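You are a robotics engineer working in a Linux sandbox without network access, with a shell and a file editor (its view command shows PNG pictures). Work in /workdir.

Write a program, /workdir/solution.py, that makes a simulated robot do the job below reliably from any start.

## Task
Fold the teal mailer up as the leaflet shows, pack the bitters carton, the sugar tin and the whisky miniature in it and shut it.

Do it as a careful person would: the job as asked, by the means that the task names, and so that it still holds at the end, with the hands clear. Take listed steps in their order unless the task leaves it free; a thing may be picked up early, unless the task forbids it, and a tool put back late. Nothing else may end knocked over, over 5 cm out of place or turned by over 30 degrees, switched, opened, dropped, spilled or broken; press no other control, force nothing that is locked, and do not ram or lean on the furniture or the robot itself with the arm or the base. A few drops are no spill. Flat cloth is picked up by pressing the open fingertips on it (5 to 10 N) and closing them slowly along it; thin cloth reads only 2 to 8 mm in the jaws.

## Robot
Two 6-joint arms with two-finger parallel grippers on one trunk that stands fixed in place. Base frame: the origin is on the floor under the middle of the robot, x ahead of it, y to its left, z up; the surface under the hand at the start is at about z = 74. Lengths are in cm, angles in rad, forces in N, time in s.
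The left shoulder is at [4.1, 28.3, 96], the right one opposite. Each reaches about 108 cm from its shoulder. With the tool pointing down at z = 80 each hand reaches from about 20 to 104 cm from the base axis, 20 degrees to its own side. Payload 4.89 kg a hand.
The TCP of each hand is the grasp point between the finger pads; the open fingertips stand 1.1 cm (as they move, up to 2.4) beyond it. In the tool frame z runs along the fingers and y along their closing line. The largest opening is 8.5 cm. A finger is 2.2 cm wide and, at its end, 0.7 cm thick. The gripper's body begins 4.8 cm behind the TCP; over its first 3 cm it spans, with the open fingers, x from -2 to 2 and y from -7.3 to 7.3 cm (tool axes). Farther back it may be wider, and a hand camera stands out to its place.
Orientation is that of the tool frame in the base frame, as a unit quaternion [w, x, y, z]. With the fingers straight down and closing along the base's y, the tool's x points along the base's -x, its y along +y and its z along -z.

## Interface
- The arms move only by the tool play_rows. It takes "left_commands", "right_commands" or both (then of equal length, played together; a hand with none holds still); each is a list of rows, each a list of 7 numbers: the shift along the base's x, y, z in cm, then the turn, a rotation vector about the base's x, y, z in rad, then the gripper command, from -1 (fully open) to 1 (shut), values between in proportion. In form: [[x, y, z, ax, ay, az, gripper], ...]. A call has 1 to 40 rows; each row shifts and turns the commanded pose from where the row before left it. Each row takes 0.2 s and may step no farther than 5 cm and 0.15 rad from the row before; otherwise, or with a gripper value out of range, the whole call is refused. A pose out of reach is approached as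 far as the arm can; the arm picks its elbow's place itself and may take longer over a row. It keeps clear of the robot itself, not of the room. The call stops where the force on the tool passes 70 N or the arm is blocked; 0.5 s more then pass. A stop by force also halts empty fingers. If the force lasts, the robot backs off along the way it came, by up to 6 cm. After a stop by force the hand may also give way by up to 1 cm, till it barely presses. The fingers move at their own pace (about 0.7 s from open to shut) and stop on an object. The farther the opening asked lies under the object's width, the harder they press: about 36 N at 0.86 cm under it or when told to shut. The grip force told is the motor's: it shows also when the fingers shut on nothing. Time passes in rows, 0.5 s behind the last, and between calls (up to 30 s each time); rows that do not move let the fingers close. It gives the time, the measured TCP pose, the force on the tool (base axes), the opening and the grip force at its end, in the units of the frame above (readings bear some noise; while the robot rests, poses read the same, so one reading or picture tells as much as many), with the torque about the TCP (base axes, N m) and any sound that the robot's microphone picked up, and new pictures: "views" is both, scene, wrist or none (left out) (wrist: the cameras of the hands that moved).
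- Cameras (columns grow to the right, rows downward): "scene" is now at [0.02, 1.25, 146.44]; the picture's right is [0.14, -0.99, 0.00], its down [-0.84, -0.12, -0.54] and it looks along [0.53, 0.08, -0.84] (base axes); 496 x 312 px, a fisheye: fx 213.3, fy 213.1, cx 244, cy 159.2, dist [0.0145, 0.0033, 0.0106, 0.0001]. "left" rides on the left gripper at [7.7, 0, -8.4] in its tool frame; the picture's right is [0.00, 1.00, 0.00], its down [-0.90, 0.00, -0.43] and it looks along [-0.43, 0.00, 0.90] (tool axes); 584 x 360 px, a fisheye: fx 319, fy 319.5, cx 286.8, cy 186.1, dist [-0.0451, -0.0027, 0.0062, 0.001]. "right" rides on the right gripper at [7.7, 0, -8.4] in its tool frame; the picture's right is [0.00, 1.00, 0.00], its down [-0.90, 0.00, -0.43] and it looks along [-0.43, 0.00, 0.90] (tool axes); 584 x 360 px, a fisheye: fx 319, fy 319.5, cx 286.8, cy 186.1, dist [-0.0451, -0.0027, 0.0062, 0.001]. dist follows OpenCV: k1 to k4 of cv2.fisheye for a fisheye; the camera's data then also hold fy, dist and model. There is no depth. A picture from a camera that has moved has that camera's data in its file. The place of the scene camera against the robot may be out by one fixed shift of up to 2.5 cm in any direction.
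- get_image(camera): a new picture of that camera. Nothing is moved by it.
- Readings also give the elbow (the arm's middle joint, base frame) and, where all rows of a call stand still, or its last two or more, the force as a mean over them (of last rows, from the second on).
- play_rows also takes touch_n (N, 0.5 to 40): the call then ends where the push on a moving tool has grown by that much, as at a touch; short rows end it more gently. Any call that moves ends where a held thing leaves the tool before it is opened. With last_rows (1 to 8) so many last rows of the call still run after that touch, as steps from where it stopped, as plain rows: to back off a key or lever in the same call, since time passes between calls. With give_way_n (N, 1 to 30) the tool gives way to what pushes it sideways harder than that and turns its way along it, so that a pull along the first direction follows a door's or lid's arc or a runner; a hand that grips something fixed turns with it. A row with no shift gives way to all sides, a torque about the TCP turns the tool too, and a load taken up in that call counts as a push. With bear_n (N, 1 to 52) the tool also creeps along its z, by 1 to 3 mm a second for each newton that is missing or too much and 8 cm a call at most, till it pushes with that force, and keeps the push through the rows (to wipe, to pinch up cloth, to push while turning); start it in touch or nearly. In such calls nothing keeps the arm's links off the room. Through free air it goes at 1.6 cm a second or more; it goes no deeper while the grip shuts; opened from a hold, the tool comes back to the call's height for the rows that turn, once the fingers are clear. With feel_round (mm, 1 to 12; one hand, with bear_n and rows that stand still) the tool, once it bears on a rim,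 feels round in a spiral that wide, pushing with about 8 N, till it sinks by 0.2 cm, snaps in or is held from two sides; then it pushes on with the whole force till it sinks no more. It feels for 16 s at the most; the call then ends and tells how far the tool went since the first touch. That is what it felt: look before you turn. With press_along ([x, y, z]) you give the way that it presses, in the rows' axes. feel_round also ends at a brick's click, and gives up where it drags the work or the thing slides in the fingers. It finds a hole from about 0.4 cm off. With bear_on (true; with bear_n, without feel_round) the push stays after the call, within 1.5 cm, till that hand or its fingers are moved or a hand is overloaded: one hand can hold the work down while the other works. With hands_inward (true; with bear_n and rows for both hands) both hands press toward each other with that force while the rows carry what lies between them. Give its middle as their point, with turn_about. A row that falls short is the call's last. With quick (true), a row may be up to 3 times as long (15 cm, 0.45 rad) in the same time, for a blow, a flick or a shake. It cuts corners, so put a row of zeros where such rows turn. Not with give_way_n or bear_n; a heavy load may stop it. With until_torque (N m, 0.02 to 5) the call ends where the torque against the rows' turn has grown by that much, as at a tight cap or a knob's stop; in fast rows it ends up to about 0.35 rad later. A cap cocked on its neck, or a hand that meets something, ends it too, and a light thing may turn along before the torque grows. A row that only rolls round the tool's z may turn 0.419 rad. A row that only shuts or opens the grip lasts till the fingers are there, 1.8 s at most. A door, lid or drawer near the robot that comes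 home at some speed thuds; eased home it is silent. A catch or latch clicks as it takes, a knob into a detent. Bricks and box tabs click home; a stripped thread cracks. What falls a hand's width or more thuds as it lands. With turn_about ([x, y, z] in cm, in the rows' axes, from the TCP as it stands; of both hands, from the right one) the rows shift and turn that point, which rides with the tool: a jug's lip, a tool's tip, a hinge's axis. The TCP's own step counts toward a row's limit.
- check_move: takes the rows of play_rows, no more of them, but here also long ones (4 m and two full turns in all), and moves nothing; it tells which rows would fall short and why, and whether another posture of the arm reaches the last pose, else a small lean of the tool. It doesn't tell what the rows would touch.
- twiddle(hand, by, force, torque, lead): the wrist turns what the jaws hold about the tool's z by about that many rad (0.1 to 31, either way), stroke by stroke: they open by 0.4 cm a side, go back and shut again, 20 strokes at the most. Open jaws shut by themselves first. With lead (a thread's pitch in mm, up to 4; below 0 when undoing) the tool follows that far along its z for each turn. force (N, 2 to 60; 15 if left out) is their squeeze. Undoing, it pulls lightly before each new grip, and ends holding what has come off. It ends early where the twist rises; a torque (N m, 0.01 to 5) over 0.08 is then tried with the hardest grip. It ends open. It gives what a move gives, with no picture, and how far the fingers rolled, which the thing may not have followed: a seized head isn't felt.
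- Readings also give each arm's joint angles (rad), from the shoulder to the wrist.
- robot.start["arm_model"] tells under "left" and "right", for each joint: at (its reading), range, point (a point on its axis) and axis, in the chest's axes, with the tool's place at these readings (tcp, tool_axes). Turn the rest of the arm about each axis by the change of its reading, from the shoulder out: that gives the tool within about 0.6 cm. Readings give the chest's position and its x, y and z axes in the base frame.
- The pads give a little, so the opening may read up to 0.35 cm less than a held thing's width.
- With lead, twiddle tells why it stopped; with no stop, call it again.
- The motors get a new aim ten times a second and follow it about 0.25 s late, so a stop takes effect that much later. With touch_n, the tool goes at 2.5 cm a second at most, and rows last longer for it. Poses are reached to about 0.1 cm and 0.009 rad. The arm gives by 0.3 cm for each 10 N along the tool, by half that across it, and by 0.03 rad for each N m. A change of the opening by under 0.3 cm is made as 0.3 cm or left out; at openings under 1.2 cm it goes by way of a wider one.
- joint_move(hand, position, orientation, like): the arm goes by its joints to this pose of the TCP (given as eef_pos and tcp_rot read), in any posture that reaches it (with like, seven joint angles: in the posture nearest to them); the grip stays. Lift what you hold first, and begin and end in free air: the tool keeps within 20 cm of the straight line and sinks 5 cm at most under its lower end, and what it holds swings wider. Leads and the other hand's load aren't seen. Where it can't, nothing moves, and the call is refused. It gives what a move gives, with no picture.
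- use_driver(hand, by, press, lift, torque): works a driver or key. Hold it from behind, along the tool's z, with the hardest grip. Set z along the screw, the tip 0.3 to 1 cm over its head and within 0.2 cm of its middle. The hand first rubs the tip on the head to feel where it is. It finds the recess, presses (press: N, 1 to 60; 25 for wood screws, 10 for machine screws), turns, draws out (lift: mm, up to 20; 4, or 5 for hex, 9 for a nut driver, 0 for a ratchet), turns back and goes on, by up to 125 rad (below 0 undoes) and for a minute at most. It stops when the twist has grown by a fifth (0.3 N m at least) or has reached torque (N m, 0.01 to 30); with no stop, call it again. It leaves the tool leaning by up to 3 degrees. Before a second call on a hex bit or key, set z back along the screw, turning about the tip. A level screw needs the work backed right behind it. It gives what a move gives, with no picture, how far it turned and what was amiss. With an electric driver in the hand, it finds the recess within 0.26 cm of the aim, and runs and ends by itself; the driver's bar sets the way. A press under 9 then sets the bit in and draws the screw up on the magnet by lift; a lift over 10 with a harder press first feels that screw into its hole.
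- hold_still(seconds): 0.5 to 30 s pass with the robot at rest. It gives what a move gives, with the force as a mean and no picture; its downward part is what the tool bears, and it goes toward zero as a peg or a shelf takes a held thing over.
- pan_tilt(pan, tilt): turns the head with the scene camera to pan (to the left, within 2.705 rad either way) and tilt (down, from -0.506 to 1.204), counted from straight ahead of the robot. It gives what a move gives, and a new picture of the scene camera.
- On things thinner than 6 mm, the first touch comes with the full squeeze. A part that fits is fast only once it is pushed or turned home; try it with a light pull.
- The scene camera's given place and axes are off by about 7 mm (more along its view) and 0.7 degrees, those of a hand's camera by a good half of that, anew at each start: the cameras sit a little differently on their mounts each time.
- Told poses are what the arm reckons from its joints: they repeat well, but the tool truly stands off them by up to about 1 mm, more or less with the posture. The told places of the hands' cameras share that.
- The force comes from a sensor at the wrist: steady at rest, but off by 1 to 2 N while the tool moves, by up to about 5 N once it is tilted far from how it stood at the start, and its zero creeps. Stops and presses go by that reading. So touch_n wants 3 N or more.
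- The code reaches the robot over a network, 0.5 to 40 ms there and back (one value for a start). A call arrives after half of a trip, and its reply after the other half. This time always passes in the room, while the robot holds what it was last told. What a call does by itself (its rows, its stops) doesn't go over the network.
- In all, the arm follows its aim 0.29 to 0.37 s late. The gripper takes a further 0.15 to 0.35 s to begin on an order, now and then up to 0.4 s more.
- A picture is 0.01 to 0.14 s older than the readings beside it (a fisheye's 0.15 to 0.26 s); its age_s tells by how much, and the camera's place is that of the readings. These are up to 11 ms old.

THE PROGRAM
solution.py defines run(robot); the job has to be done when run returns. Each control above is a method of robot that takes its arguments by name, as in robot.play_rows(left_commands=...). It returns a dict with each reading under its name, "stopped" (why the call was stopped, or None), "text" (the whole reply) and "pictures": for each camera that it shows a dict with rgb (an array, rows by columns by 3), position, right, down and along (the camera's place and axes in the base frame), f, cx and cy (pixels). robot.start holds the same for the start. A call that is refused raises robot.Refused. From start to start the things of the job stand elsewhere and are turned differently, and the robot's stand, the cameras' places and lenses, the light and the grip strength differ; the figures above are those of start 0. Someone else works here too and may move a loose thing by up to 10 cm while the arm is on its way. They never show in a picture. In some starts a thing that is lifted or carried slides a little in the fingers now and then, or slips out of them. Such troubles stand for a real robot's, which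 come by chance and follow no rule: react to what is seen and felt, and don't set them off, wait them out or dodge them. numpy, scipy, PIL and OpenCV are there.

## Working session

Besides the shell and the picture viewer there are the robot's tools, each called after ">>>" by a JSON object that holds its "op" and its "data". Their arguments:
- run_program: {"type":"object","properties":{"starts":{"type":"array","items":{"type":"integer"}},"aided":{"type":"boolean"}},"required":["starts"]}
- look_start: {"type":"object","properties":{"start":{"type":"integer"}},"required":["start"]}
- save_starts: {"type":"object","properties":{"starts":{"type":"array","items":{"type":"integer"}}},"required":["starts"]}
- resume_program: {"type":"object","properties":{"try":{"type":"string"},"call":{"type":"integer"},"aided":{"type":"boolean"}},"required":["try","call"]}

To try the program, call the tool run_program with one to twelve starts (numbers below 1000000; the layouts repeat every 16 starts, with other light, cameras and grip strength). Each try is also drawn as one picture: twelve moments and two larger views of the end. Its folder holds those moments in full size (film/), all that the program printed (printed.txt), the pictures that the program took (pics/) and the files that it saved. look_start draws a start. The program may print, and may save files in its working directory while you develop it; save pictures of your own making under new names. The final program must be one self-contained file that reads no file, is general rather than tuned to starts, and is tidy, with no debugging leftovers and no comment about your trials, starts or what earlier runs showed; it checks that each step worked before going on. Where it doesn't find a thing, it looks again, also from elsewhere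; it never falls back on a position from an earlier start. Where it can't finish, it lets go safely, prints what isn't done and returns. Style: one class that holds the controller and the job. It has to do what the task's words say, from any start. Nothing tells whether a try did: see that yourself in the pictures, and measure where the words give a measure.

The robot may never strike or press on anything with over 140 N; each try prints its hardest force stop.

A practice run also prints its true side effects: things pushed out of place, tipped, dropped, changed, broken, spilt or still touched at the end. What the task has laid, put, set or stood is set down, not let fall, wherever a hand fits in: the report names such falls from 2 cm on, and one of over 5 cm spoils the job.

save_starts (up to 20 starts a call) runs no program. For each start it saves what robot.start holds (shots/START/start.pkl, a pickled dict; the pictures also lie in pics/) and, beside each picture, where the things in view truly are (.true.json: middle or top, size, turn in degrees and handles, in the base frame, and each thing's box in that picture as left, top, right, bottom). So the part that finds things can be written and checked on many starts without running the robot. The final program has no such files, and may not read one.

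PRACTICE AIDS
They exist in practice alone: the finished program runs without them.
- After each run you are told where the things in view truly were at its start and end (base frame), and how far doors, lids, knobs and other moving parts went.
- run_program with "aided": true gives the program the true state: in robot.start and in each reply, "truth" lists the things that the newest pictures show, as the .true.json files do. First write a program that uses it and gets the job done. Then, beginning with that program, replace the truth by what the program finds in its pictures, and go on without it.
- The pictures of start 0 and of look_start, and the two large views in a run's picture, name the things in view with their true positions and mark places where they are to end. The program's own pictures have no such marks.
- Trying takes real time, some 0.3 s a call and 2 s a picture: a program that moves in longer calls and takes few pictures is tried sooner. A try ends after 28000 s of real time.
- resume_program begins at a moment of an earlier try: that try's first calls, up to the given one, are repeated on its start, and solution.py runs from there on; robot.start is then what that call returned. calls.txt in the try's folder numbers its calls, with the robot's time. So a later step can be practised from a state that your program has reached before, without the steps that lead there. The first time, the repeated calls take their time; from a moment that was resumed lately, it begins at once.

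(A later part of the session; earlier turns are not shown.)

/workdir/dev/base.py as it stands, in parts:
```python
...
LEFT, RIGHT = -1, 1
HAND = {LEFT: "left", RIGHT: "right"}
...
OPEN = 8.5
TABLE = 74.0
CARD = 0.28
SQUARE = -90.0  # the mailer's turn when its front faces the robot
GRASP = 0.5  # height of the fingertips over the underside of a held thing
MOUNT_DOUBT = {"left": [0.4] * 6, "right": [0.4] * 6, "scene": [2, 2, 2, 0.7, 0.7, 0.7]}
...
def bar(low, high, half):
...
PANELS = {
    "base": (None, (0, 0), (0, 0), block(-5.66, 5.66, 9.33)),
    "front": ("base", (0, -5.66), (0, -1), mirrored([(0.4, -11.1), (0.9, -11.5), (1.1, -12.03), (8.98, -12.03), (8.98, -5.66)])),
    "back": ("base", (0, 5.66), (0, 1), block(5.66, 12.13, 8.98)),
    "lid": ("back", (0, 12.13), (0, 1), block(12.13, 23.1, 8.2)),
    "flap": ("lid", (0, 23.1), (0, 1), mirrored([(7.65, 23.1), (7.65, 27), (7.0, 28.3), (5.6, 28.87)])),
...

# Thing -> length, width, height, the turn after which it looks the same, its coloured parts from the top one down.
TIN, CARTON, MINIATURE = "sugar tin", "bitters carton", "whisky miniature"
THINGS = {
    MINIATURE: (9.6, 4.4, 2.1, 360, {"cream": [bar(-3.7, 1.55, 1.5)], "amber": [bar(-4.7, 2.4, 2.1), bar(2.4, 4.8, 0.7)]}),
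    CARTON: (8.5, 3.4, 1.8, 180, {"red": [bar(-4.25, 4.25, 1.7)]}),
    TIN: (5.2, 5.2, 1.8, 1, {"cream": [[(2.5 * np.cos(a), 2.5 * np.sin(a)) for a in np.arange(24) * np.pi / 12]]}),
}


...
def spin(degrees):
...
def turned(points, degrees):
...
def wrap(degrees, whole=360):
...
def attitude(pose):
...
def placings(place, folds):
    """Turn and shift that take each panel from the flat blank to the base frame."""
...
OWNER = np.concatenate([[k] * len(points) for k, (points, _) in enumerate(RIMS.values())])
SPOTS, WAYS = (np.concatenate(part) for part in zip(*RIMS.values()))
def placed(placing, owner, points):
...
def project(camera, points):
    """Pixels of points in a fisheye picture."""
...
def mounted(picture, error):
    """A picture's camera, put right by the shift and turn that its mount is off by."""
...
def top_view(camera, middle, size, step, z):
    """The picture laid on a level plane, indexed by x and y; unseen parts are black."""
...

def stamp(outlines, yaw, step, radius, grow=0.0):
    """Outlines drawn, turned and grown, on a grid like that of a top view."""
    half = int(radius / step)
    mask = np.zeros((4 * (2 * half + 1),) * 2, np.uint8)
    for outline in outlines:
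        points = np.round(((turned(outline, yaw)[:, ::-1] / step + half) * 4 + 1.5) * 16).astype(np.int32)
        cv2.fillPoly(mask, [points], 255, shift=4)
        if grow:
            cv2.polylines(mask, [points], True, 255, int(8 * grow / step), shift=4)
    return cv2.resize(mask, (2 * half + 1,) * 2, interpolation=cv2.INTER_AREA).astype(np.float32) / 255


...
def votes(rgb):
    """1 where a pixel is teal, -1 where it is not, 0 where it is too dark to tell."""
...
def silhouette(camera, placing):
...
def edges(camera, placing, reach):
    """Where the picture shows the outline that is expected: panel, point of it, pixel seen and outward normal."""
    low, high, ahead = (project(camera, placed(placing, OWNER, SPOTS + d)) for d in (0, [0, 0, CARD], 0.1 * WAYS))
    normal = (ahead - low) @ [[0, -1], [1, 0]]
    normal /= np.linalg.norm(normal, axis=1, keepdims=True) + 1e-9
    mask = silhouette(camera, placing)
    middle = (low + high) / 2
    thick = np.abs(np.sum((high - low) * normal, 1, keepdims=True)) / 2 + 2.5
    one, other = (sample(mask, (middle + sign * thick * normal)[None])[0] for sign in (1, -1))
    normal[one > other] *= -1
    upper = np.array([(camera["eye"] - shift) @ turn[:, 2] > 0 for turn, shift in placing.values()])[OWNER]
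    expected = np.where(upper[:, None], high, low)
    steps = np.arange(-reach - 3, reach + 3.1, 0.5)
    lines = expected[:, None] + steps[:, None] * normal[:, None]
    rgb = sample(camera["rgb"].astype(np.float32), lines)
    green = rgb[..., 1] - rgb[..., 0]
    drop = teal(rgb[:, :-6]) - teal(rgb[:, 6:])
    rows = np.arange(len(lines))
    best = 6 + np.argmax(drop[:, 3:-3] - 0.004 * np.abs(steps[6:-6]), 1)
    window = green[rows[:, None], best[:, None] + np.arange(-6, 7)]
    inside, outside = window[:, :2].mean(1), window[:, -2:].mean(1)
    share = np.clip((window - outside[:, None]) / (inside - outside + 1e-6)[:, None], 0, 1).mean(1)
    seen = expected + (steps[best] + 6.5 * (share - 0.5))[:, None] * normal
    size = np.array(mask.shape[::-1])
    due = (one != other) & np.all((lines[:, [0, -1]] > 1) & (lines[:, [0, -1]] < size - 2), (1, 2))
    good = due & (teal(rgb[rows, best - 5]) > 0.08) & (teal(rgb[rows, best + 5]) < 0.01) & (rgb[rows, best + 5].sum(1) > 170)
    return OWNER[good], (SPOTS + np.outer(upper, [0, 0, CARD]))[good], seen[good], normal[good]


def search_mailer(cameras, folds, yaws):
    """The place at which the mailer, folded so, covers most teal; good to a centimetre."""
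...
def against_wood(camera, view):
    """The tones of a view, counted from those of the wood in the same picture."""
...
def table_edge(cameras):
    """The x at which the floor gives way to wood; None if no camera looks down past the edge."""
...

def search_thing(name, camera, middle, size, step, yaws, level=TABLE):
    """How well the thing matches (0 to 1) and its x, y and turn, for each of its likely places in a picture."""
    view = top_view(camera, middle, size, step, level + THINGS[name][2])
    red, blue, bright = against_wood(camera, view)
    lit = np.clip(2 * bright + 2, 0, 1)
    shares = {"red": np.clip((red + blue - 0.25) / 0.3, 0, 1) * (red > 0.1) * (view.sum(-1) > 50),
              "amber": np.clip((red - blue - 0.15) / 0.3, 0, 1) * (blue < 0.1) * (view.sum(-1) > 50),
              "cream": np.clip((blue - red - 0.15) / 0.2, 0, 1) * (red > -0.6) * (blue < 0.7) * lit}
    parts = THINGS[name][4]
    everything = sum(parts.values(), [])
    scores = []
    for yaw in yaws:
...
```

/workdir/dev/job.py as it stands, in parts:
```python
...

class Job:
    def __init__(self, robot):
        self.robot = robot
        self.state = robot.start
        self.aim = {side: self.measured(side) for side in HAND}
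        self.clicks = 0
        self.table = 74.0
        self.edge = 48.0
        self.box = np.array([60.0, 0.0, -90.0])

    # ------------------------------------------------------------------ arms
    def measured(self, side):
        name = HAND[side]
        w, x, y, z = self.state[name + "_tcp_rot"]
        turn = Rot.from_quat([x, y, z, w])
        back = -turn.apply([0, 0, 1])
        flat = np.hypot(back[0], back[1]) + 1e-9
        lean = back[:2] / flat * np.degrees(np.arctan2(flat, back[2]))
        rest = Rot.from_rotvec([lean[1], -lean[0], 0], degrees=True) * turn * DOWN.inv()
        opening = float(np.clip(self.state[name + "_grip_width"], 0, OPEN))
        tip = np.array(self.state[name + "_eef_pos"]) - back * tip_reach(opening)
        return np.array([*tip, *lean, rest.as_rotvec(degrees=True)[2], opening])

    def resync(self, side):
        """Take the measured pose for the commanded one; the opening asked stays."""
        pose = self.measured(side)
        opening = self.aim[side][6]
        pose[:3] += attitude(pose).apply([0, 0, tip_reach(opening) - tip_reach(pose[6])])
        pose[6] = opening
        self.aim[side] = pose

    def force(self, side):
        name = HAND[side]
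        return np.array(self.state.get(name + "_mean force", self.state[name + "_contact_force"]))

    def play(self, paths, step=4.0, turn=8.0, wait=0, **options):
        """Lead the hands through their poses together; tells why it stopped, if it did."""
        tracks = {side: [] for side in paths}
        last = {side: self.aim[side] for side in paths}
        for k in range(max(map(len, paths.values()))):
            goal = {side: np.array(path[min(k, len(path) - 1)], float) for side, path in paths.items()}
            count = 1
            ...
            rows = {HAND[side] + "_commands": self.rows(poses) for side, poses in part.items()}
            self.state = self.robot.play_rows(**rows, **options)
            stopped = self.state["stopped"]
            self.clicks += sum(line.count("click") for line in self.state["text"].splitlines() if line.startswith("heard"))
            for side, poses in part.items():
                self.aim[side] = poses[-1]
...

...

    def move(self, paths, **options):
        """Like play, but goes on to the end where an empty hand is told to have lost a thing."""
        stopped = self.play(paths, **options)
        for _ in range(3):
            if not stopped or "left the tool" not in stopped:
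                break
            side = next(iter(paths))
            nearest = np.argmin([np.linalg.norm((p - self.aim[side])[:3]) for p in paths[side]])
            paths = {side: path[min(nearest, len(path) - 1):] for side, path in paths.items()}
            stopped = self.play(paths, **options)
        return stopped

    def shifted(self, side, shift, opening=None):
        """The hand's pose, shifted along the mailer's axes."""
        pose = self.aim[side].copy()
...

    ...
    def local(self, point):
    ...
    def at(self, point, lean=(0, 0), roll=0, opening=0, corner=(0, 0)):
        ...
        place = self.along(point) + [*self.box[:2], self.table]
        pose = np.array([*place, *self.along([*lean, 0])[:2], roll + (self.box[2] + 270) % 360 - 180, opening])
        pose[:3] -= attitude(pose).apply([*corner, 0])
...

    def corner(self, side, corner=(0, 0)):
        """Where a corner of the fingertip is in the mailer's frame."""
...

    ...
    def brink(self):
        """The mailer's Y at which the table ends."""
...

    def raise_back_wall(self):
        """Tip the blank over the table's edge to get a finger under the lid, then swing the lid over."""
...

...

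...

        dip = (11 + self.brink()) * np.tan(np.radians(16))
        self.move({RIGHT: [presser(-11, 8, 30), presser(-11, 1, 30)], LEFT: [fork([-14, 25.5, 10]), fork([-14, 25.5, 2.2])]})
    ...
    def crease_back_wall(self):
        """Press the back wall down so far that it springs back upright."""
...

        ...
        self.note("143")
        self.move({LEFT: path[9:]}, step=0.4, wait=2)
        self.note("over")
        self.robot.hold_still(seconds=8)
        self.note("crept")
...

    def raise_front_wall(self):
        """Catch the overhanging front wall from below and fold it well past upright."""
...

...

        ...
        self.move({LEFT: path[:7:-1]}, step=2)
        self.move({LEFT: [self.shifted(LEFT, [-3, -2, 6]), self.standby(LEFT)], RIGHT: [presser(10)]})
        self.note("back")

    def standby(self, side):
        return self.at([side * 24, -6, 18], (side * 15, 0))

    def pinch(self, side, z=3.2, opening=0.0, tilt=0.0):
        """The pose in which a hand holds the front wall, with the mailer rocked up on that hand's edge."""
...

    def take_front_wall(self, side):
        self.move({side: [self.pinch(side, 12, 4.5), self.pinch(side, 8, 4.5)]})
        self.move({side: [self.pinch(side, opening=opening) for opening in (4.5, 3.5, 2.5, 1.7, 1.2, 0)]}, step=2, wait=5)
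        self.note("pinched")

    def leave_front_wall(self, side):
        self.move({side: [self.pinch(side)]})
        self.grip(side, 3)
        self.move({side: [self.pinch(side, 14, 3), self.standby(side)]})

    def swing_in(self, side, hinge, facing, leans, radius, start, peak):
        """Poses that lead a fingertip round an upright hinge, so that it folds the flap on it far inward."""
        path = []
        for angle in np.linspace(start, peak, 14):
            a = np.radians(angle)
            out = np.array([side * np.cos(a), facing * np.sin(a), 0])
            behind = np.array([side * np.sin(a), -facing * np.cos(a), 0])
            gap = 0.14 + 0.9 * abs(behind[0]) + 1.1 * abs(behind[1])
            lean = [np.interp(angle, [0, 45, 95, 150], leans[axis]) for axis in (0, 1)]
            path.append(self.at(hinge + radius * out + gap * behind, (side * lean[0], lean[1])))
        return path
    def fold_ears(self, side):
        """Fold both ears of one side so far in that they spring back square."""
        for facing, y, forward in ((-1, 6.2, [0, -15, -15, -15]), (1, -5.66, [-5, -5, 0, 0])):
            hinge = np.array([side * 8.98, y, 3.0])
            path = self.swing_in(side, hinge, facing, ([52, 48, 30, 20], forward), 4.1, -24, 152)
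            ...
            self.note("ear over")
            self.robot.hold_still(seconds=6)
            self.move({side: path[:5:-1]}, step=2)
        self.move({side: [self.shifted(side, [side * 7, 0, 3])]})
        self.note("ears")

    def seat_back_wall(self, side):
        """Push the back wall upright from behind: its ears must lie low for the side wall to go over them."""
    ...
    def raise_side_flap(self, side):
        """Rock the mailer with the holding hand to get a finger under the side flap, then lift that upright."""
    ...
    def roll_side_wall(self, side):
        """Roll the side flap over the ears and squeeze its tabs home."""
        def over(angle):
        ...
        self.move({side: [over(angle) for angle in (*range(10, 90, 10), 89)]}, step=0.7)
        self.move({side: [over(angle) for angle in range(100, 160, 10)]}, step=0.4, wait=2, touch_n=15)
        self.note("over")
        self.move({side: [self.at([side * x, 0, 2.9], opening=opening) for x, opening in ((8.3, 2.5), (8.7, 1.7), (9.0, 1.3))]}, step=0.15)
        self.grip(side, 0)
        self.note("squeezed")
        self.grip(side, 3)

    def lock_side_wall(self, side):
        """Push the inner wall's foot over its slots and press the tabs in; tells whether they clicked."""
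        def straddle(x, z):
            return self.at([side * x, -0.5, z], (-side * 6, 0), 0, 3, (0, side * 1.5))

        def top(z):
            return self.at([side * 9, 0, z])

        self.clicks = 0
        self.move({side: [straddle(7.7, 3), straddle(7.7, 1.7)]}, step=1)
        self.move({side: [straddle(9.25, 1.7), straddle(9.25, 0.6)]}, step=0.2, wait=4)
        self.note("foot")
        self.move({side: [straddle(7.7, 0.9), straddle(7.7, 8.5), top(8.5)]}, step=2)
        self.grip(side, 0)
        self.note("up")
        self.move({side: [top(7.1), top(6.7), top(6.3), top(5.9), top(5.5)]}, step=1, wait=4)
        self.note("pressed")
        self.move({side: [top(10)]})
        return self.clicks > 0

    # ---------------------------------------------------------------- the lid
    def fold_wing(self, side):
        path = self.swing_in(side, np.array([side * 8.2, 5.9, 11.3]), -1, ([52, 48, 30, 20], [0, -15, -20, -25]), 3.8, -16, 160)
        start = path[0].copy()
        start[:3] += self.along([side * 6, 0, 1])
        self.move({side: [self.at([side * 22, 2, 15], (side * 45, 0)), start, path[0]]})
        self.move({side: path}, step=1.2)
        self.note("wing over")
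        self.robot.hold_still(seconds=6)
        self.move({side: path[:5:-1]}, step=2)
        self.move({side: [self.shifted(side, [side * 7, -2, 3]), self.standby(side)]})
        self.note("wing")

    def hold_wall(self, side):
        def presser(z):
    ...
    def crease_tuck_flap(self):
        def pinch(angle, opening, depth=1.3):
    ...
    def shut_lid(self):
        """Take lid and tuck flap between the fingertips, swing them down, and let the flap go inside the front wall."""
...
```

```bash
cd /workdir; python3 - <<'E'
base=open('dev/base.py').read()
old=open('dev/job_v1.py').read()
def part(s,a,b): return s[s.index(a):s.index(b)] if b else s[s.index(a):]
base=base[:base.index('def search_thing')]
base=base.replace('''# Thing -> length, width, height, the turn after which it looks the same, its coloured parts from the top one down.
TIN, CARTON, MINIATURE = "sugar tin", "bitters carton", "whisky miniature"
THINGS = {
    MINIATURE: (9.6, 4.4, 2.1, 360, {"cream": [bar(-3.7, 1.55, 1.5)], "amber": [bar(-4.7, 2.4, 2.1), bar(2.4, 4.8, 0.7)]}),
    CARTON: (8.5, 3.4, 1.8, 180, {"red": [bar(-4.25, 4.25, 1.7)]}),
    TIN: (5.2, 5.2, 1.8, 1, {"cream": [[(2.5 * np.cos(a), 2.5 * np.sin(a)) for a in np.arange(24) * np.pi / 12]]}),
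}
''','''# period: the turn after which a thing looks the same; parts: its colours, from the top one down; match: what they score
# in a clear picture; ahead: where it is gripped along its length; drop, rest: where it is set down and pushed to in the mailer.
TIN, CARTON, MINIATURE = "sugar tin", "bitters carton", "whisky miniature"
THINGS = {
    MINIATURE: dict(length=9.6, width=4.4, height=2.1, period=360, match=0.72, ahead=0.9, drop=(-0.5, 0.3), rest=-0.5,
                    parts={"cream": [bar(-3.7, 1.55, 1.5)], "amber": [bar(-4.7, 2.4, 2.1), bar(2.4, 4.8, 0.7)]}),
    CARTON: dict(length=8.5, width=3.4, height=1.8, period=180, match=0.79, ahead=0, drop=(-2.6, 0.2), rest=-5.7,
                 parts={"red": [bar(-4.25, 4.25, 1.7)]}),
    TIN: dict(length=5.2, width=5.2, height=1.8, period=1, match=0.93, ahead=0, drop=(1.9, -2.1), rest=4.95,
              parts={"cream": [[(2.5 * np.cos(a), 2.5 * np.sin(a)) for a in np.arange(24) * np.pi / 12]]}),
}

# Where two hands press to slide the blank: across it, or along it.
PRESS_POINTS = (np.array([[-13.0, 0], [13, 0]]), np.array([[0, -5.5], [0, 19.5]]))
''')
base=base.replace('''    """Where the picture shows the outline that is expected: panel, point of it, pixel seen and outward normal."""''','''    """Where the picture shows the expected outline (panel, point of it, pixel, outward normal), and how much of it is in view."""''')
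base=base.replace('''    return OWNER[good], (SPOTS + np.outer(upper, [0, 0, CARD]))[good], seen[good], normal[good]''','''    clear = due & (rgb[:, [0, -1]].sum(-1).min(1) > 130)
    return OWNER[good], (SPOTS + np.outer(upper, [0, 0, CARD]))[good], seen[good], normal[good], np.sum(clear | good)''')
base+='''def search_thing(name, camera, middle, size, step, yaws, level=TABLE, barred=()):
    """How well the thing matches (1 in a clear picture) at its likeliest place on this level, and that place."""
    thing = THINGS[name]
    view = top_view(camera, middle, size, step, level + thing["height"])
    red, blue, bright = against_wood(camera, view)
    seen = view.sum(-1) > 50
    shares = {"red": np.clip((red + blue - 0.25) / 0.3, 0, 1) * (red > 0.1) * seen,
              "amber": np.clip((red - blue - 0.15) / 0.3, 0, 1) * (blue < 0.1) * seen,
              "cream": np.clip((blue - red - 0.15) / 0.2, 0, 1) * (red > -0.6) * (blue < 0.7) * np.clip(2 * bright + 1.6, 0, 1)}
    scores = []
    for yaw in yaws:
        field, covered, score = stamp(sum(thing["parts"].values(), []), yaw, step, 1.0), 0, 1
        for colour, outlines in thing["parts"].items():
            shape = np.clip(stamp(outlines, yaw, step) - covered, 0, 1)
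            covered = covered + shape
            kernel = shape / shape.sum() - (field - shape) / (field - shape).sum()
            score = score * cv2.filter2D(shares[colour], -1, kernel, borderType=cv2.BORDER_CONSTANT).clip(0)
        scores.append(score ** (1 / len(thing["parts"])) / thing["match"])
    scores = np.array(scores)
    points = middle + step * (np.moveaxis(np.indices(seen.shape), 0, -1) - np.array(seen.shape) // 2)
    for place in barred:
        scores[:, np.linalg.norm(points - place[:2], axis=-1) < 3] = 0
    k, i, j = np.unravel_index(scores.argmax(), scores.shape)
    return scores[k, i, j], np.array([*points[i, j], yaws[k]])


# ---------------------------------------------------------------------- planning
def stroke(place, goal, edge):
    """The next part of the blank's way to its goal: where it ends, and the quarter turn by which the hands stand on it."""
    def slant(quarter, yaw):
        return wrap(yaw - SQUARE - 90 * quarter)

    def stance(yaw):
        way = 1 if wrap(goal[2] - yaw) > 0 else -1
        quarter = min((k for k in range(4) if abs(slant(k, yaw)) <= 50), key=lambda k: way * slant(k, yaw))
        return quarter, way * min(abs(wrap(goal[2] - yaw)), 45 - way * slant(quarter, yaw), 55)

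    def nearest(quarter, yaw):
        """The least x at which all fingertips are over the table."""
        return edge + 2 - turned(PRESS_POINTS[quarter % 2], yaw)[:, 0].min() + 4.6 * abs(np.sin(np.radians(slant(quarter, yaw))))

    quarter, turn = stance(place[2])
    yaw = wrap(place[2] + turn)
    x = max(goal[0], nearest(quarter, yaw), nearest(stance(yaw)[0], yaw))
    shift = np.array([x, goal[1]]) - place[:2]
    return np.array([*(place[:2] + shift * min(1, 15 / (np.linalg.norm(shift) + 1e-9))), place[2] + turn]), quarter


def room(places):
    """How far each square centimetre of the table (x from 0, y from -80) is from the flat blank at all these places."""
    free = np.ones((140, 161), np.uint8)
    for place in places:
        for panel in PANELS.values():
            cv2.fillPoly(free, [np.round(turned(panel[3], place[2]) + place[:2] + [0, 80])[:, ::-1].astype(np.int32)], 0)
    return cv2.distanceTransform(free, cv2.DIST_L2, 5)


'''
base=base.replace("def stamp(outlines, yaw, step, radius, grow=0.0):","def stamp(outlines, yaw, step, grow=0.0):").replace("half = int(radius / step)","half = int(7 / step)")
job='''class Job:
    def __init__(self, robot):
        self.robot = robot
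        self.state = robot.start
        self.aim = {side: self.measured(side) for side in HAND}
        self.mounts = {name: np.zeros(6) for name in MOUNT_DOUBT}
        self.clicks = 0
        self.edge = None
        self.box = None
        self.folds = dict.fromkeys(list(PANELS)[1:], 0.0)
        self.things = {}
        self.packed = []
        self.carrier = None

    def stages(self):
        yield "find the mailer and the things", self.survey, ()
        yield "make room for folding", self.make_room, ()
        yield "fold the back wall up", self.fold_back_wall, ()
        yield "fold the front wall up", self.fold_front_wall, ()
        for side in (LEFT, RIGHT):
            yield f"fold the {HAND[side]} ears in", self.fold_ears, (side,)
        for side in (RIGHT, LEFT):
            yield f"fold the {HAND[side]} wall and lock it", self.fold_side_wall, (side,)
        for name in (TIN, CARTON, MINIATURE):
            yield f"pack the {name}", self.pack, (name,)
        for side in (LEFT, RIGHT):
            yield f"fold the {HAND[side]} wing in", self.fold_wing, (side,)
        yield "shut the lid", self.close, ()

    def work(self):
        stages = list(self.stages())
        for k, (_, stage, arguments) in enumerate(stages):
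            if not any(self.attempt(stage, arguments) for _ in range(3)):
                print("Not done: " + "; ".join(what for what, _, _ in stages[k:]) + ".")
                return
        print("The mailer is folded, packed and shut.")

    def attempt(self, stage, arguments):
        """Every stage ends with the hands free and tells whether it worked."""
        try:
            return stage(*arguments)
        except (RuntimeError, self.robot.Refused) as trouble:
            print(f"Letting go: {trouble}")
            self.let_go()
            return False

    def let_go(self):
        if self.carrier is not None:
            self.touch(self.carrier, [0, 0, TABLE + GRASP - self.aim[self.carrier][2]])
            self.carrier = None
        for side in HAND:
            self.resync(side)
            self.grip(side, min(OPEN, self.opening(side) + 1.5))
            pose = self.aim[side].copy()
            pose[:3] -= attitude(pose).apply([0, 0, 8])
            self.play({side: [pose, pose + [0, 0, max(0, TABLE + 25 - pose[2]), 0, 0, 0, 0]]}, step=2)
        if self.box is not None:
            self.look("back", "front", "lid", *[("outer", side) for side in HAND])

    # ---------------------------------------------------------------------- arms
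    def call(self, control, **arguments):
        self.state = getattr(self.robot, control)(**arguments)
        self.clicks += sum(line.count("click") for line in self.state["text"].splitlines() if line.startswith("heard"))
        return self.state["stopped"]

    def opening(self, side):
        return float(np.clip(self.state[HAND[side] + "_grip_width"], 0, OPEN))

'''+part(old,'    def measured','    def play').replace('''        opening = float(np.clip(self.state[name + "_grip_width"], 0, OPEN))
''','''        opening = self.opening(side)
''').replace('''        name = HAND[side]
        return np.array(self.state.get(name + "_mean force", self.state[name + "_contact_force"]))''','''        return np.array(self.state[HAND[side] + "_contact_force"])''')+part(old,'    def play','    def move').replace('''            self.state = self.robot.play_rows(**rows, **options)
            stopped = self.state["stopped"]
            self.clicks += sum(line.count("click") for line in self.state["text"].splitlines() if line.startswith("heard"))
''','''            stopped = self.call("play_rows", **rows, **options)
''')+'''    def move(self, paths, **options):
        """Like play, for a way that has to be gone to its end. A fingertip that parts from the card is no reason to stop."""
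        for _ in range(4):
            stopped = self.play(paths, **options)
            if not stopped:
                return
            if "left the tool" not in stopped or self.carrier is not None:
                break
            side = next(iter(paths))
            nearest = np.argmin([np.linalg.norm((pose - self.aim[side])[:3]) for pose in paths[side]])
            paths = {side: path[min(nearest, len(path) - 1):] for side, path in paths.items()}
        raise RuntimeError(stopped)

'''+part(old,'    def shifted','    def corner').replace('self.table','TABLE').replace('roll + (self.box[2] + 270) % 360 - 180','roll + wrap(self.box[2] - SQUARE)')+'''    def beside(self, side, ahead, out, z, lean=0, roll=0):
        """A pose on the hand's own side of the mailer, however that is turned."""
        return np.array([self.box[0] + ahead, self.box[1] - side * out, TABLE + z, 0, -side * lean, side * roll, OPEN])

    def standby(self, side):
        return self.beside(side, -4, 26, 18, 15)

    def touch(self, side, shift, force=4.0, step=0.4):
        return self.play({side: [self.shifted(side, shift)]}, step=step, touch_n=force) is not None

    def grip(self, side, opening):
        """Move the fingers alone and wait till they are there."""
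        self.call("play_rows", **{HAND[side] + "_commands": [[0, 0, 0, 0, 0, 0, 1 - 2 * opening / OPEN]]})
        self.aim[side] = self.shifted(side, [0, 0, 0], opening)
        return self.opening(side)

    def hold_down(self, side, force):
        self.touch(side, [0, 0, -1.0])
        self.move({side: [self.aim[side]]}, wait=3, bear_n=force, bear_on=True, press_along=[0, 0, -1])

    def note(self, text):
        pass

    # ---------------------------------------------------------------------- eyes
    def pictures(self, *names):
        """New pictures from these cameras, or from all."""
        return [{**self.robot.get_image(camera=name)["pictures"][name], "name": name} for name in names or self.mounts]

    def cameras(self, pictures):
        return [mounted(picture, self.mounts[picture["name"]]) for picture in pictures]

    def view_from(self, poses):
        self.move({side: [pose] for side, pose in poses.items()}, step=5, wait=3)
        return self.pictures()

    def overview(self, x, y):
        return self.view_from({side: np.array([x, -side * y, TABLE + 32, 0, 0, 0, OPEN]) for side in HAND})

    def fit(self, pictures, calibrate=False, reaches=(14, 7, 4, 3)):
        """Lay the mailer's outline on that in the pictures; tells what share of it is found where it should be."""
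        folds = [] if calibrate else [name for name, angle in self.folds.items() if angle]
        mounts = list(self.mounts) if calibrate else []
        start = np.concatenate([self.box, [self.folds[name] for name in folds], np.zeros(6 * len(mounts))])
        doubt = np.concatenate([[5, 5, 10], [2] * len(folds), *[MOUNT_DOUBT[name] for name in mounts]])

        def model(values):
            self.box = values[:3]
            self.folds.update(zip(folds, values[3:]))
            self.mounts.update(zip(mounts, values[3 + len(folds):].reshape(-1, 6)))
            return self.cameras(pictures), placings(self.box, self.folds)

        def misses(values):
            cameras, placing = model(values)
            return np.concatenate([np.sum((project(camera, placed(placing, owner, spots)) - seen) * normal, 1)
                                   for camera, (owner, spots, seen, normal, _) in zip(cameras, found)])

        values = start
        for reach in reaches:
            cameras, placing = model(values)
            found = [edges(camera, placing, reach // 2 + 1 if camera["name"] == "scene" else reach) for camera in cameras]
            values = least_squares(lambda v: np.r_[misses(v), (v - start) / doubt], values, loss="cauchy", f_scale=reach / 4,
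                                   x_scale=doubt, max_nfev=6).x
        return np.sum(np.abs(misses(values)) < 1.5) / max(sum(part[-1] for part in found), 100)

    def gauge(self, cameras, name):
        """Set one fold to the angle at which the mailer's silhouette agrees best with the pictures."""
        maps = [votes(camera["rgb"].astype(np.float32)) for camera in cameras]

        def agreement(angle):
            placing = placings(self.box, {**self.folds, name: angle})
            return sum(np.sum(vote[silhouette(camera, placing) > 0]) for camera, vote in zip(cameras, maps)) - 2 * abs(angle - self.folds[name])

        self.folds[name] = max([self.folds[name], *range(0, 125, 6)], key=agreement)

    def locate(self, pictures, unsure=()):
        """Find the mailer and gauge these folds: where it is expected, or else anywhere."""
        cameras, expected = self.cameras(pictures), (self.box, self.folds)
        for anywhere in (False, True):
            self.box, self.folds = expected[0], dict(expected[1])
            if anywhere:
                self.box = search_mailer(cameras, self.folds, self.box[2] + np.arange(-60, 61, 3))
            for name in unsure:
                self.gauge(cameras, name)
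            self.share = self.fit(pictures)
            if self.share > 0.45:
                return True
        self.box, self.folds = expected
        return False

    def look(self, *unsure):
        """Look at the mailer from both sides, if need be from farther off."""
        ahead = -3 if self.folds["back"] else turned([0, 6], self.box[2])[0]
        for out, z in ((14, 22), (18, 33)):
            if self.locate(self.view_from({side: self.beside(side, ahead, out, z, 20, 90) for side in HAND}), unsure):
                return True
        return False

    def spot(self, name, pictures, barred=()):
        """Note the likeliest place of a thing on the table."""
        barred = [*barred, *(place for other, place in self.things.items() if other != name)]
        yaws = np.arange(0, THINGS[name]["period"], 15)
        score, place = max((search_thing(name, camera, (self.edge + 27, 0), (52, 132), 0.4, yaws, TABLE, barred)
                            for camera in self.cameras(pictures)), key=lambda found: found[0])
        if score > 0.45:
            self.things[name] = place
        return score > 0.45

    def seek(self, name, barred=()):
        return any(self.spot(name, self.overview(x, y), barred) for x, y in ((48, 30), (58, 45), (66, 24)))

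    def examine(self, name, camera, middle, size, level=TABLE, least=0.7):
        """The thing's exact place near a point, from a close picture; None if it is not there."""
        period = THINGS[name]["period"]
        barred = [place for other, place in self.things.items() if other != name]
        _, place = search_thing(name, camera, middle[:2], size, 0.25, np.arange(0, period, 10), level, barred)
        score, place = search_thing(name, camera, place[:2], (15, 15), 0.08, place[2] + np.arange(-8, min(9, period - 8)), level, barred)
        self.score = score
        return place if score > least else None

    def survey(self):
        """Find the blank, and by its outline in many views how the cameras sit; then the table's edge and the things."""
        pictures = self.overview(48, 28)
        self.box = search_mailer(self.cameras(pictures), self.folds, range(-180, 180, 3))
        ahead = np.clip(self.box[0] + turned([0, 6], self.box[2])[0], 60, 72) - self.box[0]
        for view in ((ahead, 14, 26, 0, 90), (ahead, 12, 11, 0, 90), (ahead + 5, 11, 12, 0, 0)):
            pictures += self.view_from({side: self.beside(side, *view) for side in HAND})
        self.share = self.fit(pictures, calibrate=True)
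        self.edge = table_edge(self.cameras(pictures))
        if self.share < 0.7 or self.edge is None:
            return False
        return all(self.spot(name, pictures[:6]) or self.seek(name) for name in THINGS)

    # -------------------------------------------------------------- loose things
    def over(self, name, z, opening, ahead=0.0):
        """The pose of a hand over a thing, with the fingers across it."""
        place = self.things[name]
        roll = wrap(place[2], 180)
        if name == TIN:
            others = [other[:2] - place[:2] for other in self.things.values() if 0 < np.linalg.norm(other[:2] - place[:2]) < 11]
            roll = wrap(np.degrees(np.arctan2(others[0][1], others[0][0])), 180) if others else 0
        return np.array([*(place[:2] + turned([THINGS[name]["ahead"] + ahead, 0], roll)), TABLE + z, 0, 0, roll, opening])

    def skirt(self, side, pose, z):
        """The corners of the way from the mailer's side to a pose, clear of the upright lid."""
        out = max(24, -side * (pose[1] - self.box[1]))
        first = np.array([self.box[0] - 1.5, self.box[1] - side * 24, TABLE + z, 0, 0, 0, pose[6]])
        second = np.array([pose[0], self.box[1] - side * out, TABLE + z, *pose[3:]])
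        return [first, second] if self.folds["back"] else []

    def approach(self, name):
        """Bring the nearer hand down to just over a thing that is still seen there; tells which hand."""
        wide, misses = THINGS[name]["width"] + 2.6, []
        for _ in range(6):
            if name not in self.things and not self.seek(name, misses):
                break
            expected = self.things[name]
            side = LEFT if expected[1] > self.box[1] else RIGHT
            hover = self.over(name, 10, wide, 2.5)
            detour = self.skirt(side, hover, 12) if np.linalg.norm((hover - self.aim[side])[:3]) > 14 else []
            self.move({-side: [self.standby(-side)], side: [*detour, hover]}, step=5, wait=3)
            place = self.examine(name, self.cameras(self.pictures(HAND[side]))[0], expected, (30, 30))
            self.note(f"hover {name} {place} {self.score:.2f}")
            if place is None:
                misses.append(self.things.pop(name))
                continue
            self.things[name] = place
            if np.linalg.norm((place - expected)[:2]) > 3:
                continue
            self.move({side: [self.over(name, 3.2, wide)]}, wait=3)
            still = self.examine(name, self.cameras(self.pictures(HAND[side]))[0], place, (16, 16), least=0.5)
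            self.note(f"low {still} {self.score:.2f}")
            if still is not None and np.linalg.norm((still - place)[:2]) < 1.0:
                return side
            self.move({side: [self.shifted(side, [0, 0, 7])]})
        raise RuntimeError(f"the {name} is not to be found")

    def pick(self, name):
        width = THINGS[name]["width"]
        side = self.approach(name)
        self.move({side: [self.over(name, GRASP + 0.35, width + 2.6)]}, step=0.5, touch_n=6)
        self.move({side: [self.over(name, GRASP, width + 0.8)]}, wait=4)
        self.grip(side, width - 0.7)
        if abs(self.opening(side) - width + 0.1) > 0.45:
            self.grip(side, width - 0.7)
        if abs(self.opening(side) - width + 0.1) > 0.45:
            raise RuntimeError(f"the {name} is not in the fingers")
        self.carrier = side
        self.move({side: [self.shifted(side, [0, 0, 2.6])]}, step=1.5)
        return side

    def set_down(self, side, pose):
        """Lower the held thing till it lies; tells how far over the pose that was."""
        self.play({side: [pose - [0, 0, 0.1, 0, 0, 0, 0]]}, step=0.5, touch_n=5)
        return self.measured(side)[2] - pose[2]

    def release(self, side, rise):
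        self.carrier = None
        self.grip(side, self.opening(side) + 0.8)
        self.move({side: [self.shifted(side, [0, 0, 0.2]), self.shifted(side, [0, 0, rise])]}, step=3)

    def station(self, behind):
        """The place at which the mailer's base lies this far behind the table's edge."""
        return np.array([self.edge + behind, 0, SQUARE])

    def make_room(self):
        """Set the things aside that the blank would run into, or that lie where the hands work."""
        places = [self.station(behind) + [0, y, 0] for behind in range(2, 15, 3) for y in (-2, 2)]
        place = self.box
        for _ in range(6):
            end, _ = stroke(place, self.station(8), self.edge)
            places += list(np.linspace(place, end, 8))
            place = end
        free = room(places)
        free[:int(self.edge) + 38, 58:103] = 0
        spots = np.argwhere(free > 11) - [0, 80]
        spots = spots[(np.abs(spots[:, 0] - self.edge - 19) <= 11) & (np.abs(np.abs(spots[:, 1]) - 41) <= 9)]
        for name in sorted(self.things, key=lambda name: -abs(self.things[name][1])):
            x, y = np.round(self.things[name][:2]).astype(int)
            if free[x, y + 80] > THINGS[name]["length"] / 2 + 2.5:
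                continue
            side = self.pick(name)
            here = self.things[name][:2]
            crowding = sum(np.clip(14 - np.linalg.norm(spots - place[:2], axis=1), 0, None) for other, place in self.things.items() if other != name)
            spot = spots[np.argmin(np.linalg.norm(spots - here, axis=1) + 20 * crowding + 100 * (side * spots[:, 1] > 0))]
            self.things[name] = np.array([*spot, 0])
            self.move({side: [self.over(name, GRASP + 2.6, self.aim[side][6])]}, step=3)
            self.set_down(side, self.over(name, GRASP, self.aim[side][6]))
            self.release(side, 12)
        return self.look()

    def inside(self, side, name):
        """Look into the mailer: the thing's X and Y there, or None."""
        self.move({side: [self.at([0, 0.8, 13], opening=OPEN)]}, wait=3)
        camera = self.cameras(self.pictures(HAND[side]))[0]
        for level in (CARD, CARD + 2):
            place = self.examine(name, camera, self.box, (16, 22), TABLE + level, 0.5)
            if place is not None and np.all(np.abs(self.local([*place[:2], 0])[:2]) < [8, 5]):
                self.things[name] = place
                return self.local([*place[:2], 0])[:2]
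        return None

    def pack(self, name):
        """Lay a thing in the mailer, as near its wall as the hand fits, and push it on to make room for the next."""
        thing = THINGS[name]
        side = LEFT if self.things.get(name, self.box)[1] > self.box[1] else RIGHT
        if name not in self.packed:
            side = self.lay_in(name)
        way = np.sign(thing["rest"] - thing["drop"][0])
        for _ in range(3):
            at = self.inside(side, name)
            self.note(f"inside {at} {self.score:.2f}")
            if at is None or way * (thing["rest"] - at[0]) < 0.35:
                break
            x, y = np.array([at[0] - way * 0.6, thing["rest"]]) - way * (thing["width"] / 2 + 1.3), np.clip(at[1], -3, 1)
            self.move({side: [self.at([x[0], y, 12]), self.at([x[0], y, 4])]}, wait=2)
            if not self.touch(side, [0, 0, -3.3]):
                self.move({side: [self.at([x[1], y, 0.7])]}, step=0.4, wait=2)
            self.move({side: [self.shifted(side, [-way * 0.4, 0, 0]), self.shifted(side, [-way * 0.4, 0, 10])]}, step=3)
        self.move({side: [self.standby(side)]})
        if at is None and name in self.packed:
            self.packed.remove(name)
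            del self.things[name]
        return at is not None

    def lay_in(self, name):
        thing = THINGS[name]
        side = self.pick(name)
        shut = self.aim[side][6]
        above = self.at([thing["drop"][0], thing["drop"][1] + thing["ahead"] - 1, 8.3], opening=shut)
        way = self.skirt(side, self.aim[side], GRASP + 2.6)[::-1]
        self.packed.append(name)
        self.move({side: [*way, self.at([side * 17, -1.5, 8.3], opening=shut), above]}, step=3, wait=3)
        pictures = self.pictures()
        self.locate(pictures)
        hand = self.measured(side)
        camera = self.cameras(pictures)[list(self.mounts).index(HAND[side])]
        held = self.examine(name, camera, hand, (16, 16), hand[2] - GRASP, 0.5)
        grip = np.array([thing["ahead"], 0.0])
        twist = 0
        if held is not None:
            grip[0] = turned(hand[:2] - held[:2], -hand[5])[0]
        self.note(f"held {held} {self.score:.2f} grip {grip}")
        pose = self.at([thing["drop"][0], min(thing["drop"][1] + grip[0], 1.6), CARD + GRASP], opening=shut)
        self.move({side: [pose + [0, 0, 7.5, 0, 0, 0, 0]]})
        short = self.set_down(side, pose)
        self.note(f"down {short:.2f}")
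        self.release(side, 10)
        return side

    # ------------------------------------------------------------------- folding
    def slide(self, goal):
        """Slide the blank to a place, with both hands pressing on it."""
        for _ in range(10):
            miss = goal - self.box
            if abs(miss[0]) < 0.6 and abs(miss[1]) < 3 and abs(wrap(miss[2])) < 1.5:
                return
            start, (end, quarter) = self.box, stroke(self.box, goal, self.edge)
            points = PRESS_POINTS[quarter % 2]
            points = dict(zip(HAND, points[np.argsort(-turned(points, start[2])[:, 1])]))
            roll = wrap(start[2] - SQUARE - 90 * quarter)

            def presser(side, share, z):
                place = start + share * (end - start)
                return np.array([*(place[:2] + turned(points[side], place[2])), z, 0, 0, roll + place[2] - start[2], OPEN])

            self.move({side: [presser(side, 0, TABLE + z) for z in (5, 0.7)] for side in HAND})
            self.move({side: [presser(side, 0, TABLE + 0.2)] for side in HAND}, step=0.3, wait=4, bear_n=20, press_along=[0, 0, -1])
            self.move({side: [presser(side, share, self.aim[side][2]) for share in np.linspace(0, 1.16, 7)[1:]] for side in HAND},
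                      step=2, bear_n=20, press_along=[0, 0, -1])
            self.move({side: [self.shifted(side, [0, 0, 8])] for side in HAND})
            self.box = end
            if not self.look():
                break
            self.note("slid")
        raise RuntimeError("the blank does not come to its place")

    def fold_back_wall(self):
        self.slide(self.station(8))
        self.raise_back_wall()
        self.crease_back_wall()
        self.folds["back"] = 82
        return self.look("back") and self.folds["back"] > 72

    def fold_front_wall(self):
        self.slide(self.station(2.8))
        self.raise_front_wall()
        self.folds["front"] = 84
        return self.look("front") and self.folds["front"] > 72

'''+part(old,'    def raise_back_wall','    def standby').replace('(11 + self.brink())','(11 + self.edge - self.box[0])').replace('''        self.move({LEFT: path[9:]}, step=0.4, wait=2)
''','''        self.play({LEFT: path[9:]}, step=0.4, touch_n=14)
''').replace('self.robot.hold_still(seconds=8)','self.call("hold_still", seconds=8)').replace('''[self.shifted(LEFT, [-3, -2, 6]), self.standby(LEFT)], RIGHT: [presser(10)]})''','''[self.shifted(LEFT, [-3, -2, 6]), self.standby(LEFT)], RIGHT: [presser(10), self.at([10, -2, 16], opening=OPEN)]})''')+part(old,'    def pinch(self','    def take_front_wall')+'''    def take_front_wall(self, side):
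        """Hold the mailer by its front wall, and bring it to where it stands firmly on the table."""
        self.move({side: [self.pinch(side, 12, 4.5), self.pinch(side, 8, 4.5)], -side: [self.standby(-side)]})
        self.move({side: [self.pinch(side, opening=opening) for opening in (4.5, 3.5, 2.5, 1.7, 1.2, 0)]}, step=2, wait=5)
        self.note("pinched")
        if not 0.1 < self.opening(side) < 0.7:
            raise RuntimeError("the front wall is not in the fingers")
        self.folds["front"] = 90
        goal = self.station(max(7.5, 55 - self.edge))
        if np.any(np.abs(goal - self.box) > [1.5, 4, 4]):
            self.box = goal
            self.move({side: [self.pinch(side)]}, step=1.5, turn=3)
        self.move({side: [self.pinch(side, 2.9)]})

    def leave_front_wall(self, side):
        self.move({side: [self.pinch(side)]})
        self.grip(side, 3)
        self.move({side: [self.pinch(side, 14, 3)]})

'''+part(old,'    def swing_in','    def seat_back_wall').replace('''square."""
''','''square."""
        self.take_front_wall(-side)
''').replace('self.robot.hold_still(seconds=6)','self.call("hold_still", seconds=6)').replace('''        self.note("ears")
''','''        self.leave_front_wall(-side)
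        self.folds.update({("front ear", side): 87, ("back ear", side): 85})
        return self.look("back")

    def fold_side_wall(self, side):
        self.take_front_wall(-side)
        if self.folds["outer", side] < 75:
            if self.folds["back"] < 87:
                self.seat_back_wall(side)
            self.raise_side_flap(side)
            self.roll_side_wall(side)
        else:
            self.move({side: [self.at([side * 9, 0, z], opening=4) for z in (12, 8)]})
        locked = self.lock_side_wall(side)
        self.move({side: [self.standby(side)]})
        self.leave_front_wall(-side)
        self.folds.update({(name, side): 90 for name in ("outer", "top", "inner", "front ear", "back ear")}, back=89)
        return self.look(("outer", side)) and self.folds["outer", side] > 80 and locked
''')+part(old,'    def seat_back_wall','    def lock_side_wall').replace('''        self.move({side: [over(angle) for angle in range(100, 160, 10)]}, step=0.4, wait=2, touch_n=15)
        self.note("over")
        self.move({side: [self.at([side * x, 0, 2.9], opening=opening) for x, opening in ((8.3, 2.5), (8.7, 1.7), (9.0, 1.3))]}, step=0.15)
        self.grip(side, 0)
        self.note("squeezed")
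        self.grip(side, 3)
''','''        self.play({side: [over(angle) for angle in range(100, 160, 10)]}, step=0.4, wait=2, touch_n=15)
        self.note("over")
''').replace("Roll the side flap over the ears and squeeze its tabs home.","Roll the side flap over the ears, between the open fingers.")+'''    def lock_side_wall(self, side):
        """Squeeze the wall, push its foot over the slots and press the tabs in; tells whether they clicked."""
        def straddle(x, y, z):
            return self.at([side * x, y, z], (-side * 6, 0), 0, 3, (0, side * 1.5))

        def top(z):
            return self.at([side * 9, 0, z])

        self.clicks = 0
        for y in (-2.8, 1.0, -1.0):
            self.move({side: [self.at([side * x, 0, 2.9], opening=opening) for x, opening in ((8.3, 2.5), (8.7, 1.7), (9.0, 1.3))]}, step=0.15)
            for _ in range(3):
                if self.grip(side, 0) <= 1.0:
                    break
            self.note("squeezed")
            self.grip(side, 3)
            self.move({side: [straddle(7.7, y, 3), straddle(7.7, y, 1.4)]}, step=1)
            self.move({side: [straddle(9.3, y, 1.4)]}, step=0.2, wait=4)
            self.note("foot")
            self.move({side: [straddle(7.7, y, 1.4), straddle(7.7, 0, 3)]}, step=2)
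            if self.clicks >= 2:
                break
        self.move({side: [straddle(7.7, 0, 8.5), top(8.5)]}, step=2)
        self.grip(side, 0)
        self.move({side: [top(z) for z in (7.1, 6.7, 6.3, 5.9, 5.5)]}, step=1, wait=4)
        self.note("pressed")
        self.move({side: [top(10)]})
        return self.clicks > 0

    # ------------------------------------------------------------------- the lid
'''+part(old,'    def fold_wing','    def hold_wall').replace('''    def fold_wing(self, side):
''','''    def fold_wing(self, side):
        self.take_front_wall(-side)
''').replace('self.robot.hold_still(seconds=6)','self.call("hold_still", seconds=6)').replace('''        self.note("wing")
''','''        self.leave_front_wall(-side)
        self.folds["wing", side] = 87
        return self.look(("wing", side)) and self.folds["wing", side] > 70

    def close(self):
        self.hold_wall(LEFT)
        self.crease_tuck_flap()
        self.shut_lid()
        self.move({LEFT: [self.shifted(LEFT, [-2, 0, 6])]})
        self.folds.update(lid=90, flap=90)
        return self.look("lid", "flap") and self.folds["lid"] > 84 and self.folds["flap"] > 78
''')+part(old,'    def hold_wall',None).replace('self.robot.hold_still(seconds=8)','self.call("hold_still", seconds=8)')+'''

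def run(robot):
    Job(robot).work()
'''
open('dev/job.py','w').write(base+job)
E
cat > dev/aid.py <<'E'
import sys, time, pickle, numpy as np
from job import *
np.set_printoptions(precision=2,suppress=True,linewidth=200)
SH={'front wall':'F','back wall':'B','lid':'Lid','tuck flap':'T','left outer wall':'LO','left wall top':'LT','left inner wall':'LI','right outer wall':'RO','right wall top':'RT','right inner wall':'RI','left front ear':'LFe','right front ear':'RFe','left back ear':'LBe','right back ear':'RBe','left lid wing':'LW','right lid wing':'RW'}
KEY={'front':'F','back':'B','lid':'Lid','flap':'T',**{(n,s):'LR'[s>0]+c for s in HAND for n,c in (('outer','O'),('top','T'),('inner','I'),('front ear','Fe'),('back ear','Be'),('wing','W'))}}
class Counter:
    def __init__(s,r,owner): s.r=r;s.n=0;s.start=r.start;s.Refused=r.Refused;s.o=owner
    def __getattr__(s,k):
        f=getattr(s.r,k)
        def g(**kw):
            s.n+=1;out=f(**kw);s.o.take(out)
            extra=[l for l in out.get('text','').split('\n') if any(w in l for w in('sound','heard','short','blocked','reach','passed','near','left the')) and k!='check_move']
            if extra: s.o.say('  ! '+' | '.join(extra)[:160],True)
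            return out
        return g
class Aid(Job):
    """loud: 0 = only summary lines on screen (all in log.txt), shots: take pictures at notes"""
    loud=True;shots=()
    def __init__(s,robot):
        s.T={};s.log=open('log.txt','w');s.share=s.score=0
        super().__init__(Counter(robot,s));s.take(robot.start)
    def take(s,st): s.T.update({t['name']:t for t in st.get('truth') or []}); s.fresh=getattr(s,'fresh',set())|{t['name'] for t in st.get('truth') or []}
    def say(s,t,force=False):
        t=f"[{s.robot.n}] "+' '.join(t.split())
        s.log.write(t+'\n');s.log.flush()
        if s.loud or force: print(t)
    def truth(s):
        out=''
        if 'teal mailer' in s.fresh:
            m=s.T['teal mailer'];d=np.array([*m['centre'][:2],m['yaw']])-s.box;d[2]=wrap(d[2]);out=f"true-{d.round(1)}"+(f" t{m['tilt']}" if m['tilt'] else '')
        out+=' '+' '.join(f"{v}={s.T['teal mailer '+k]['now']:.0f}" for k,v in SH.items() if 'teal mailer '+k in s.fresh and abs(s.T['teal mailer '+k]['now'])>2.5)
        for n in THINGS:
            if n in s.fresh and n in s.things:
                t=s.T[n];p=s.local(np.array(t['centre']))
                if abs(p[0])<9 and abs(p[1])<6 and s.folds['front']: out+=f" {n[:3]}@{p.round(1)}/{wrap(t['yaw']-s.box[2]-90,180):.0f}"+(f"t{t['tilt']}" if t['tilt'] else '')
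                elif np.abs(t['centre'][:2]-s.things[n][:2]).max()>.15: out+=f" {n[:3]}-{(t['centre'][:2]-s.things[n][:2]).round(1)}"
        s.fresh=set();return out
    def note(s,text):
        for c in s.shots: s.robot.get_image(camera=c)
        h=' '.join(f"{HAND[k][0]}{s.local(s.measured(k)).round(2)}F{spin(-s.box[2]).apply(s.force(k)).round()}w{s.opening(k):.1f}" for k in HAND if s.aim[k][2]<TABLE+17.9)
        s.say(f'{text}: {h} {s.truth()}')
    def locate(s,pictures,unsure=()):
        ok=super().locate(pictures,unsure)
        s.say(f"seen {ok} {s.share:.2f} {s.box} "+' '.join(f'{KEY[k]}:{v:.0f}' for k,v in s.folds.items() if abs(v)>2 and abs(v-90)>2)+' | '+s.truth(),not ok)
        return ok
    def attempt(s,stage,arguments):
        t=time.time();ok=super().attempt(stage,arguments)
        s.say(f"== {stage.__name__}{arguments} {ok} t={s.state['time_s']:.0f} real {time.time()-t:.0f}",not ok)
        pickle.dump({k:getattr(s,k) for k in ('aim','mounts','edge','box','folds','things','packed')},open(f'state{s.robot.n}.pkl','wb'))
        return ok
    def survey(s):
        ok=super().survey();s.say(f"survey {s.share:.2f} edge {s.edge:.1f} {s.box} {s.truth()}",True);return ok
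    def load(s,path):
        s.__dict__.update(pickle.load(open(path,'rb')))
    def run(s,first,last):
        allst=list(Job.stages(s));s.stages=lambda:allst[first:last];s.work()
E
python3 - <<'E'
import sys;sys.path.insert(0,'/workdir/dev');sys.path.insert(0,'/workdir/tmp')
import job,numpy as np,json,glob
np.set_printoptions(precision=1,suppress=True,linewidth=200)
for k,b,e in ((1,(74.2,-13.7,-63),58),(2,(77.2,-2.3,-23),58),(4,(68.3,-12.7,120),53),(8,(66.1,3.9,-154),43),(0,(60,0,90),48),(0,(60,0,45),48),(0,(60,0,178),48)):
    p=np.array(b,float);out=[]
    for _ in range(5):
        q,k_=job.stroke(p,np.array([e+8,0,-90.]),e)
        if np.abs(q-p).max()<.01:break
        out.append(f'{k_}:{q}');p=q
    print(k,b,e,*out)
E
cat > solution.py <<'E'
import sys; sys.path.insert(0,'/workdir/dev')
from aid import *
def run(robot):
    j=Aid(robot); j.run(0,4)
E
```

```text
1 (74.2, -13.7, -63) 58 0:[ 66.5  -0.8 -90. ] 0:[ 66.   0. -90.]
2 (77.2, -2.3, -23) 58 1:[ 72.4   0.  -45. ] 0:[ 66.   0. -90.]
4 (68.3, -12.7, 120) 53 2:[ 72.   0. 135.] 3:[ 61.   0. 190.] 3:[ 67.4   0.  225. ] 0:[ 61.   0. 270.]
8 (66.1, 3.9, -154) 43 3:[  57.4    0.  -135. ] 0:[ 51.   0. -90.]
0 (60, 0, 90) 48 2:[67.  0. 45.] 1:[ 56.   0. -10.] 1:[ 62.4   0.  -45. ] 0:[ 56.   0. -90.]
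0 (60, 0, 45) 48 1:[ 56.   0. -10.] 1:[ 62.4   0.  -45. ] 0:[ 56.   0. -90.]
0 (60, 0, 178) 48 3:[ 62.4   0.  225. ] 0:[ 56.   0. 270.]
```

```bash
cd /workdir; python3 - <<'E'
s=open('dev/job.py').read()
s=s.replace('''    quarter, turn = stance(place[2])
''','''    quarter, turn = stance(place[2])
    if quarter % 2 and nearest(quarter, place[2]) > place[0] + 2.5:
        quarter, turn = min((0, 2), key=lambda k: abs(slant(k, place[2]))), 0
''')
open('dev/job.py','w').write(s)
E
python3 -m pyflakes dev/job.py 2>&1 | head
```

```text
python3.13: No module named pyflakes
```

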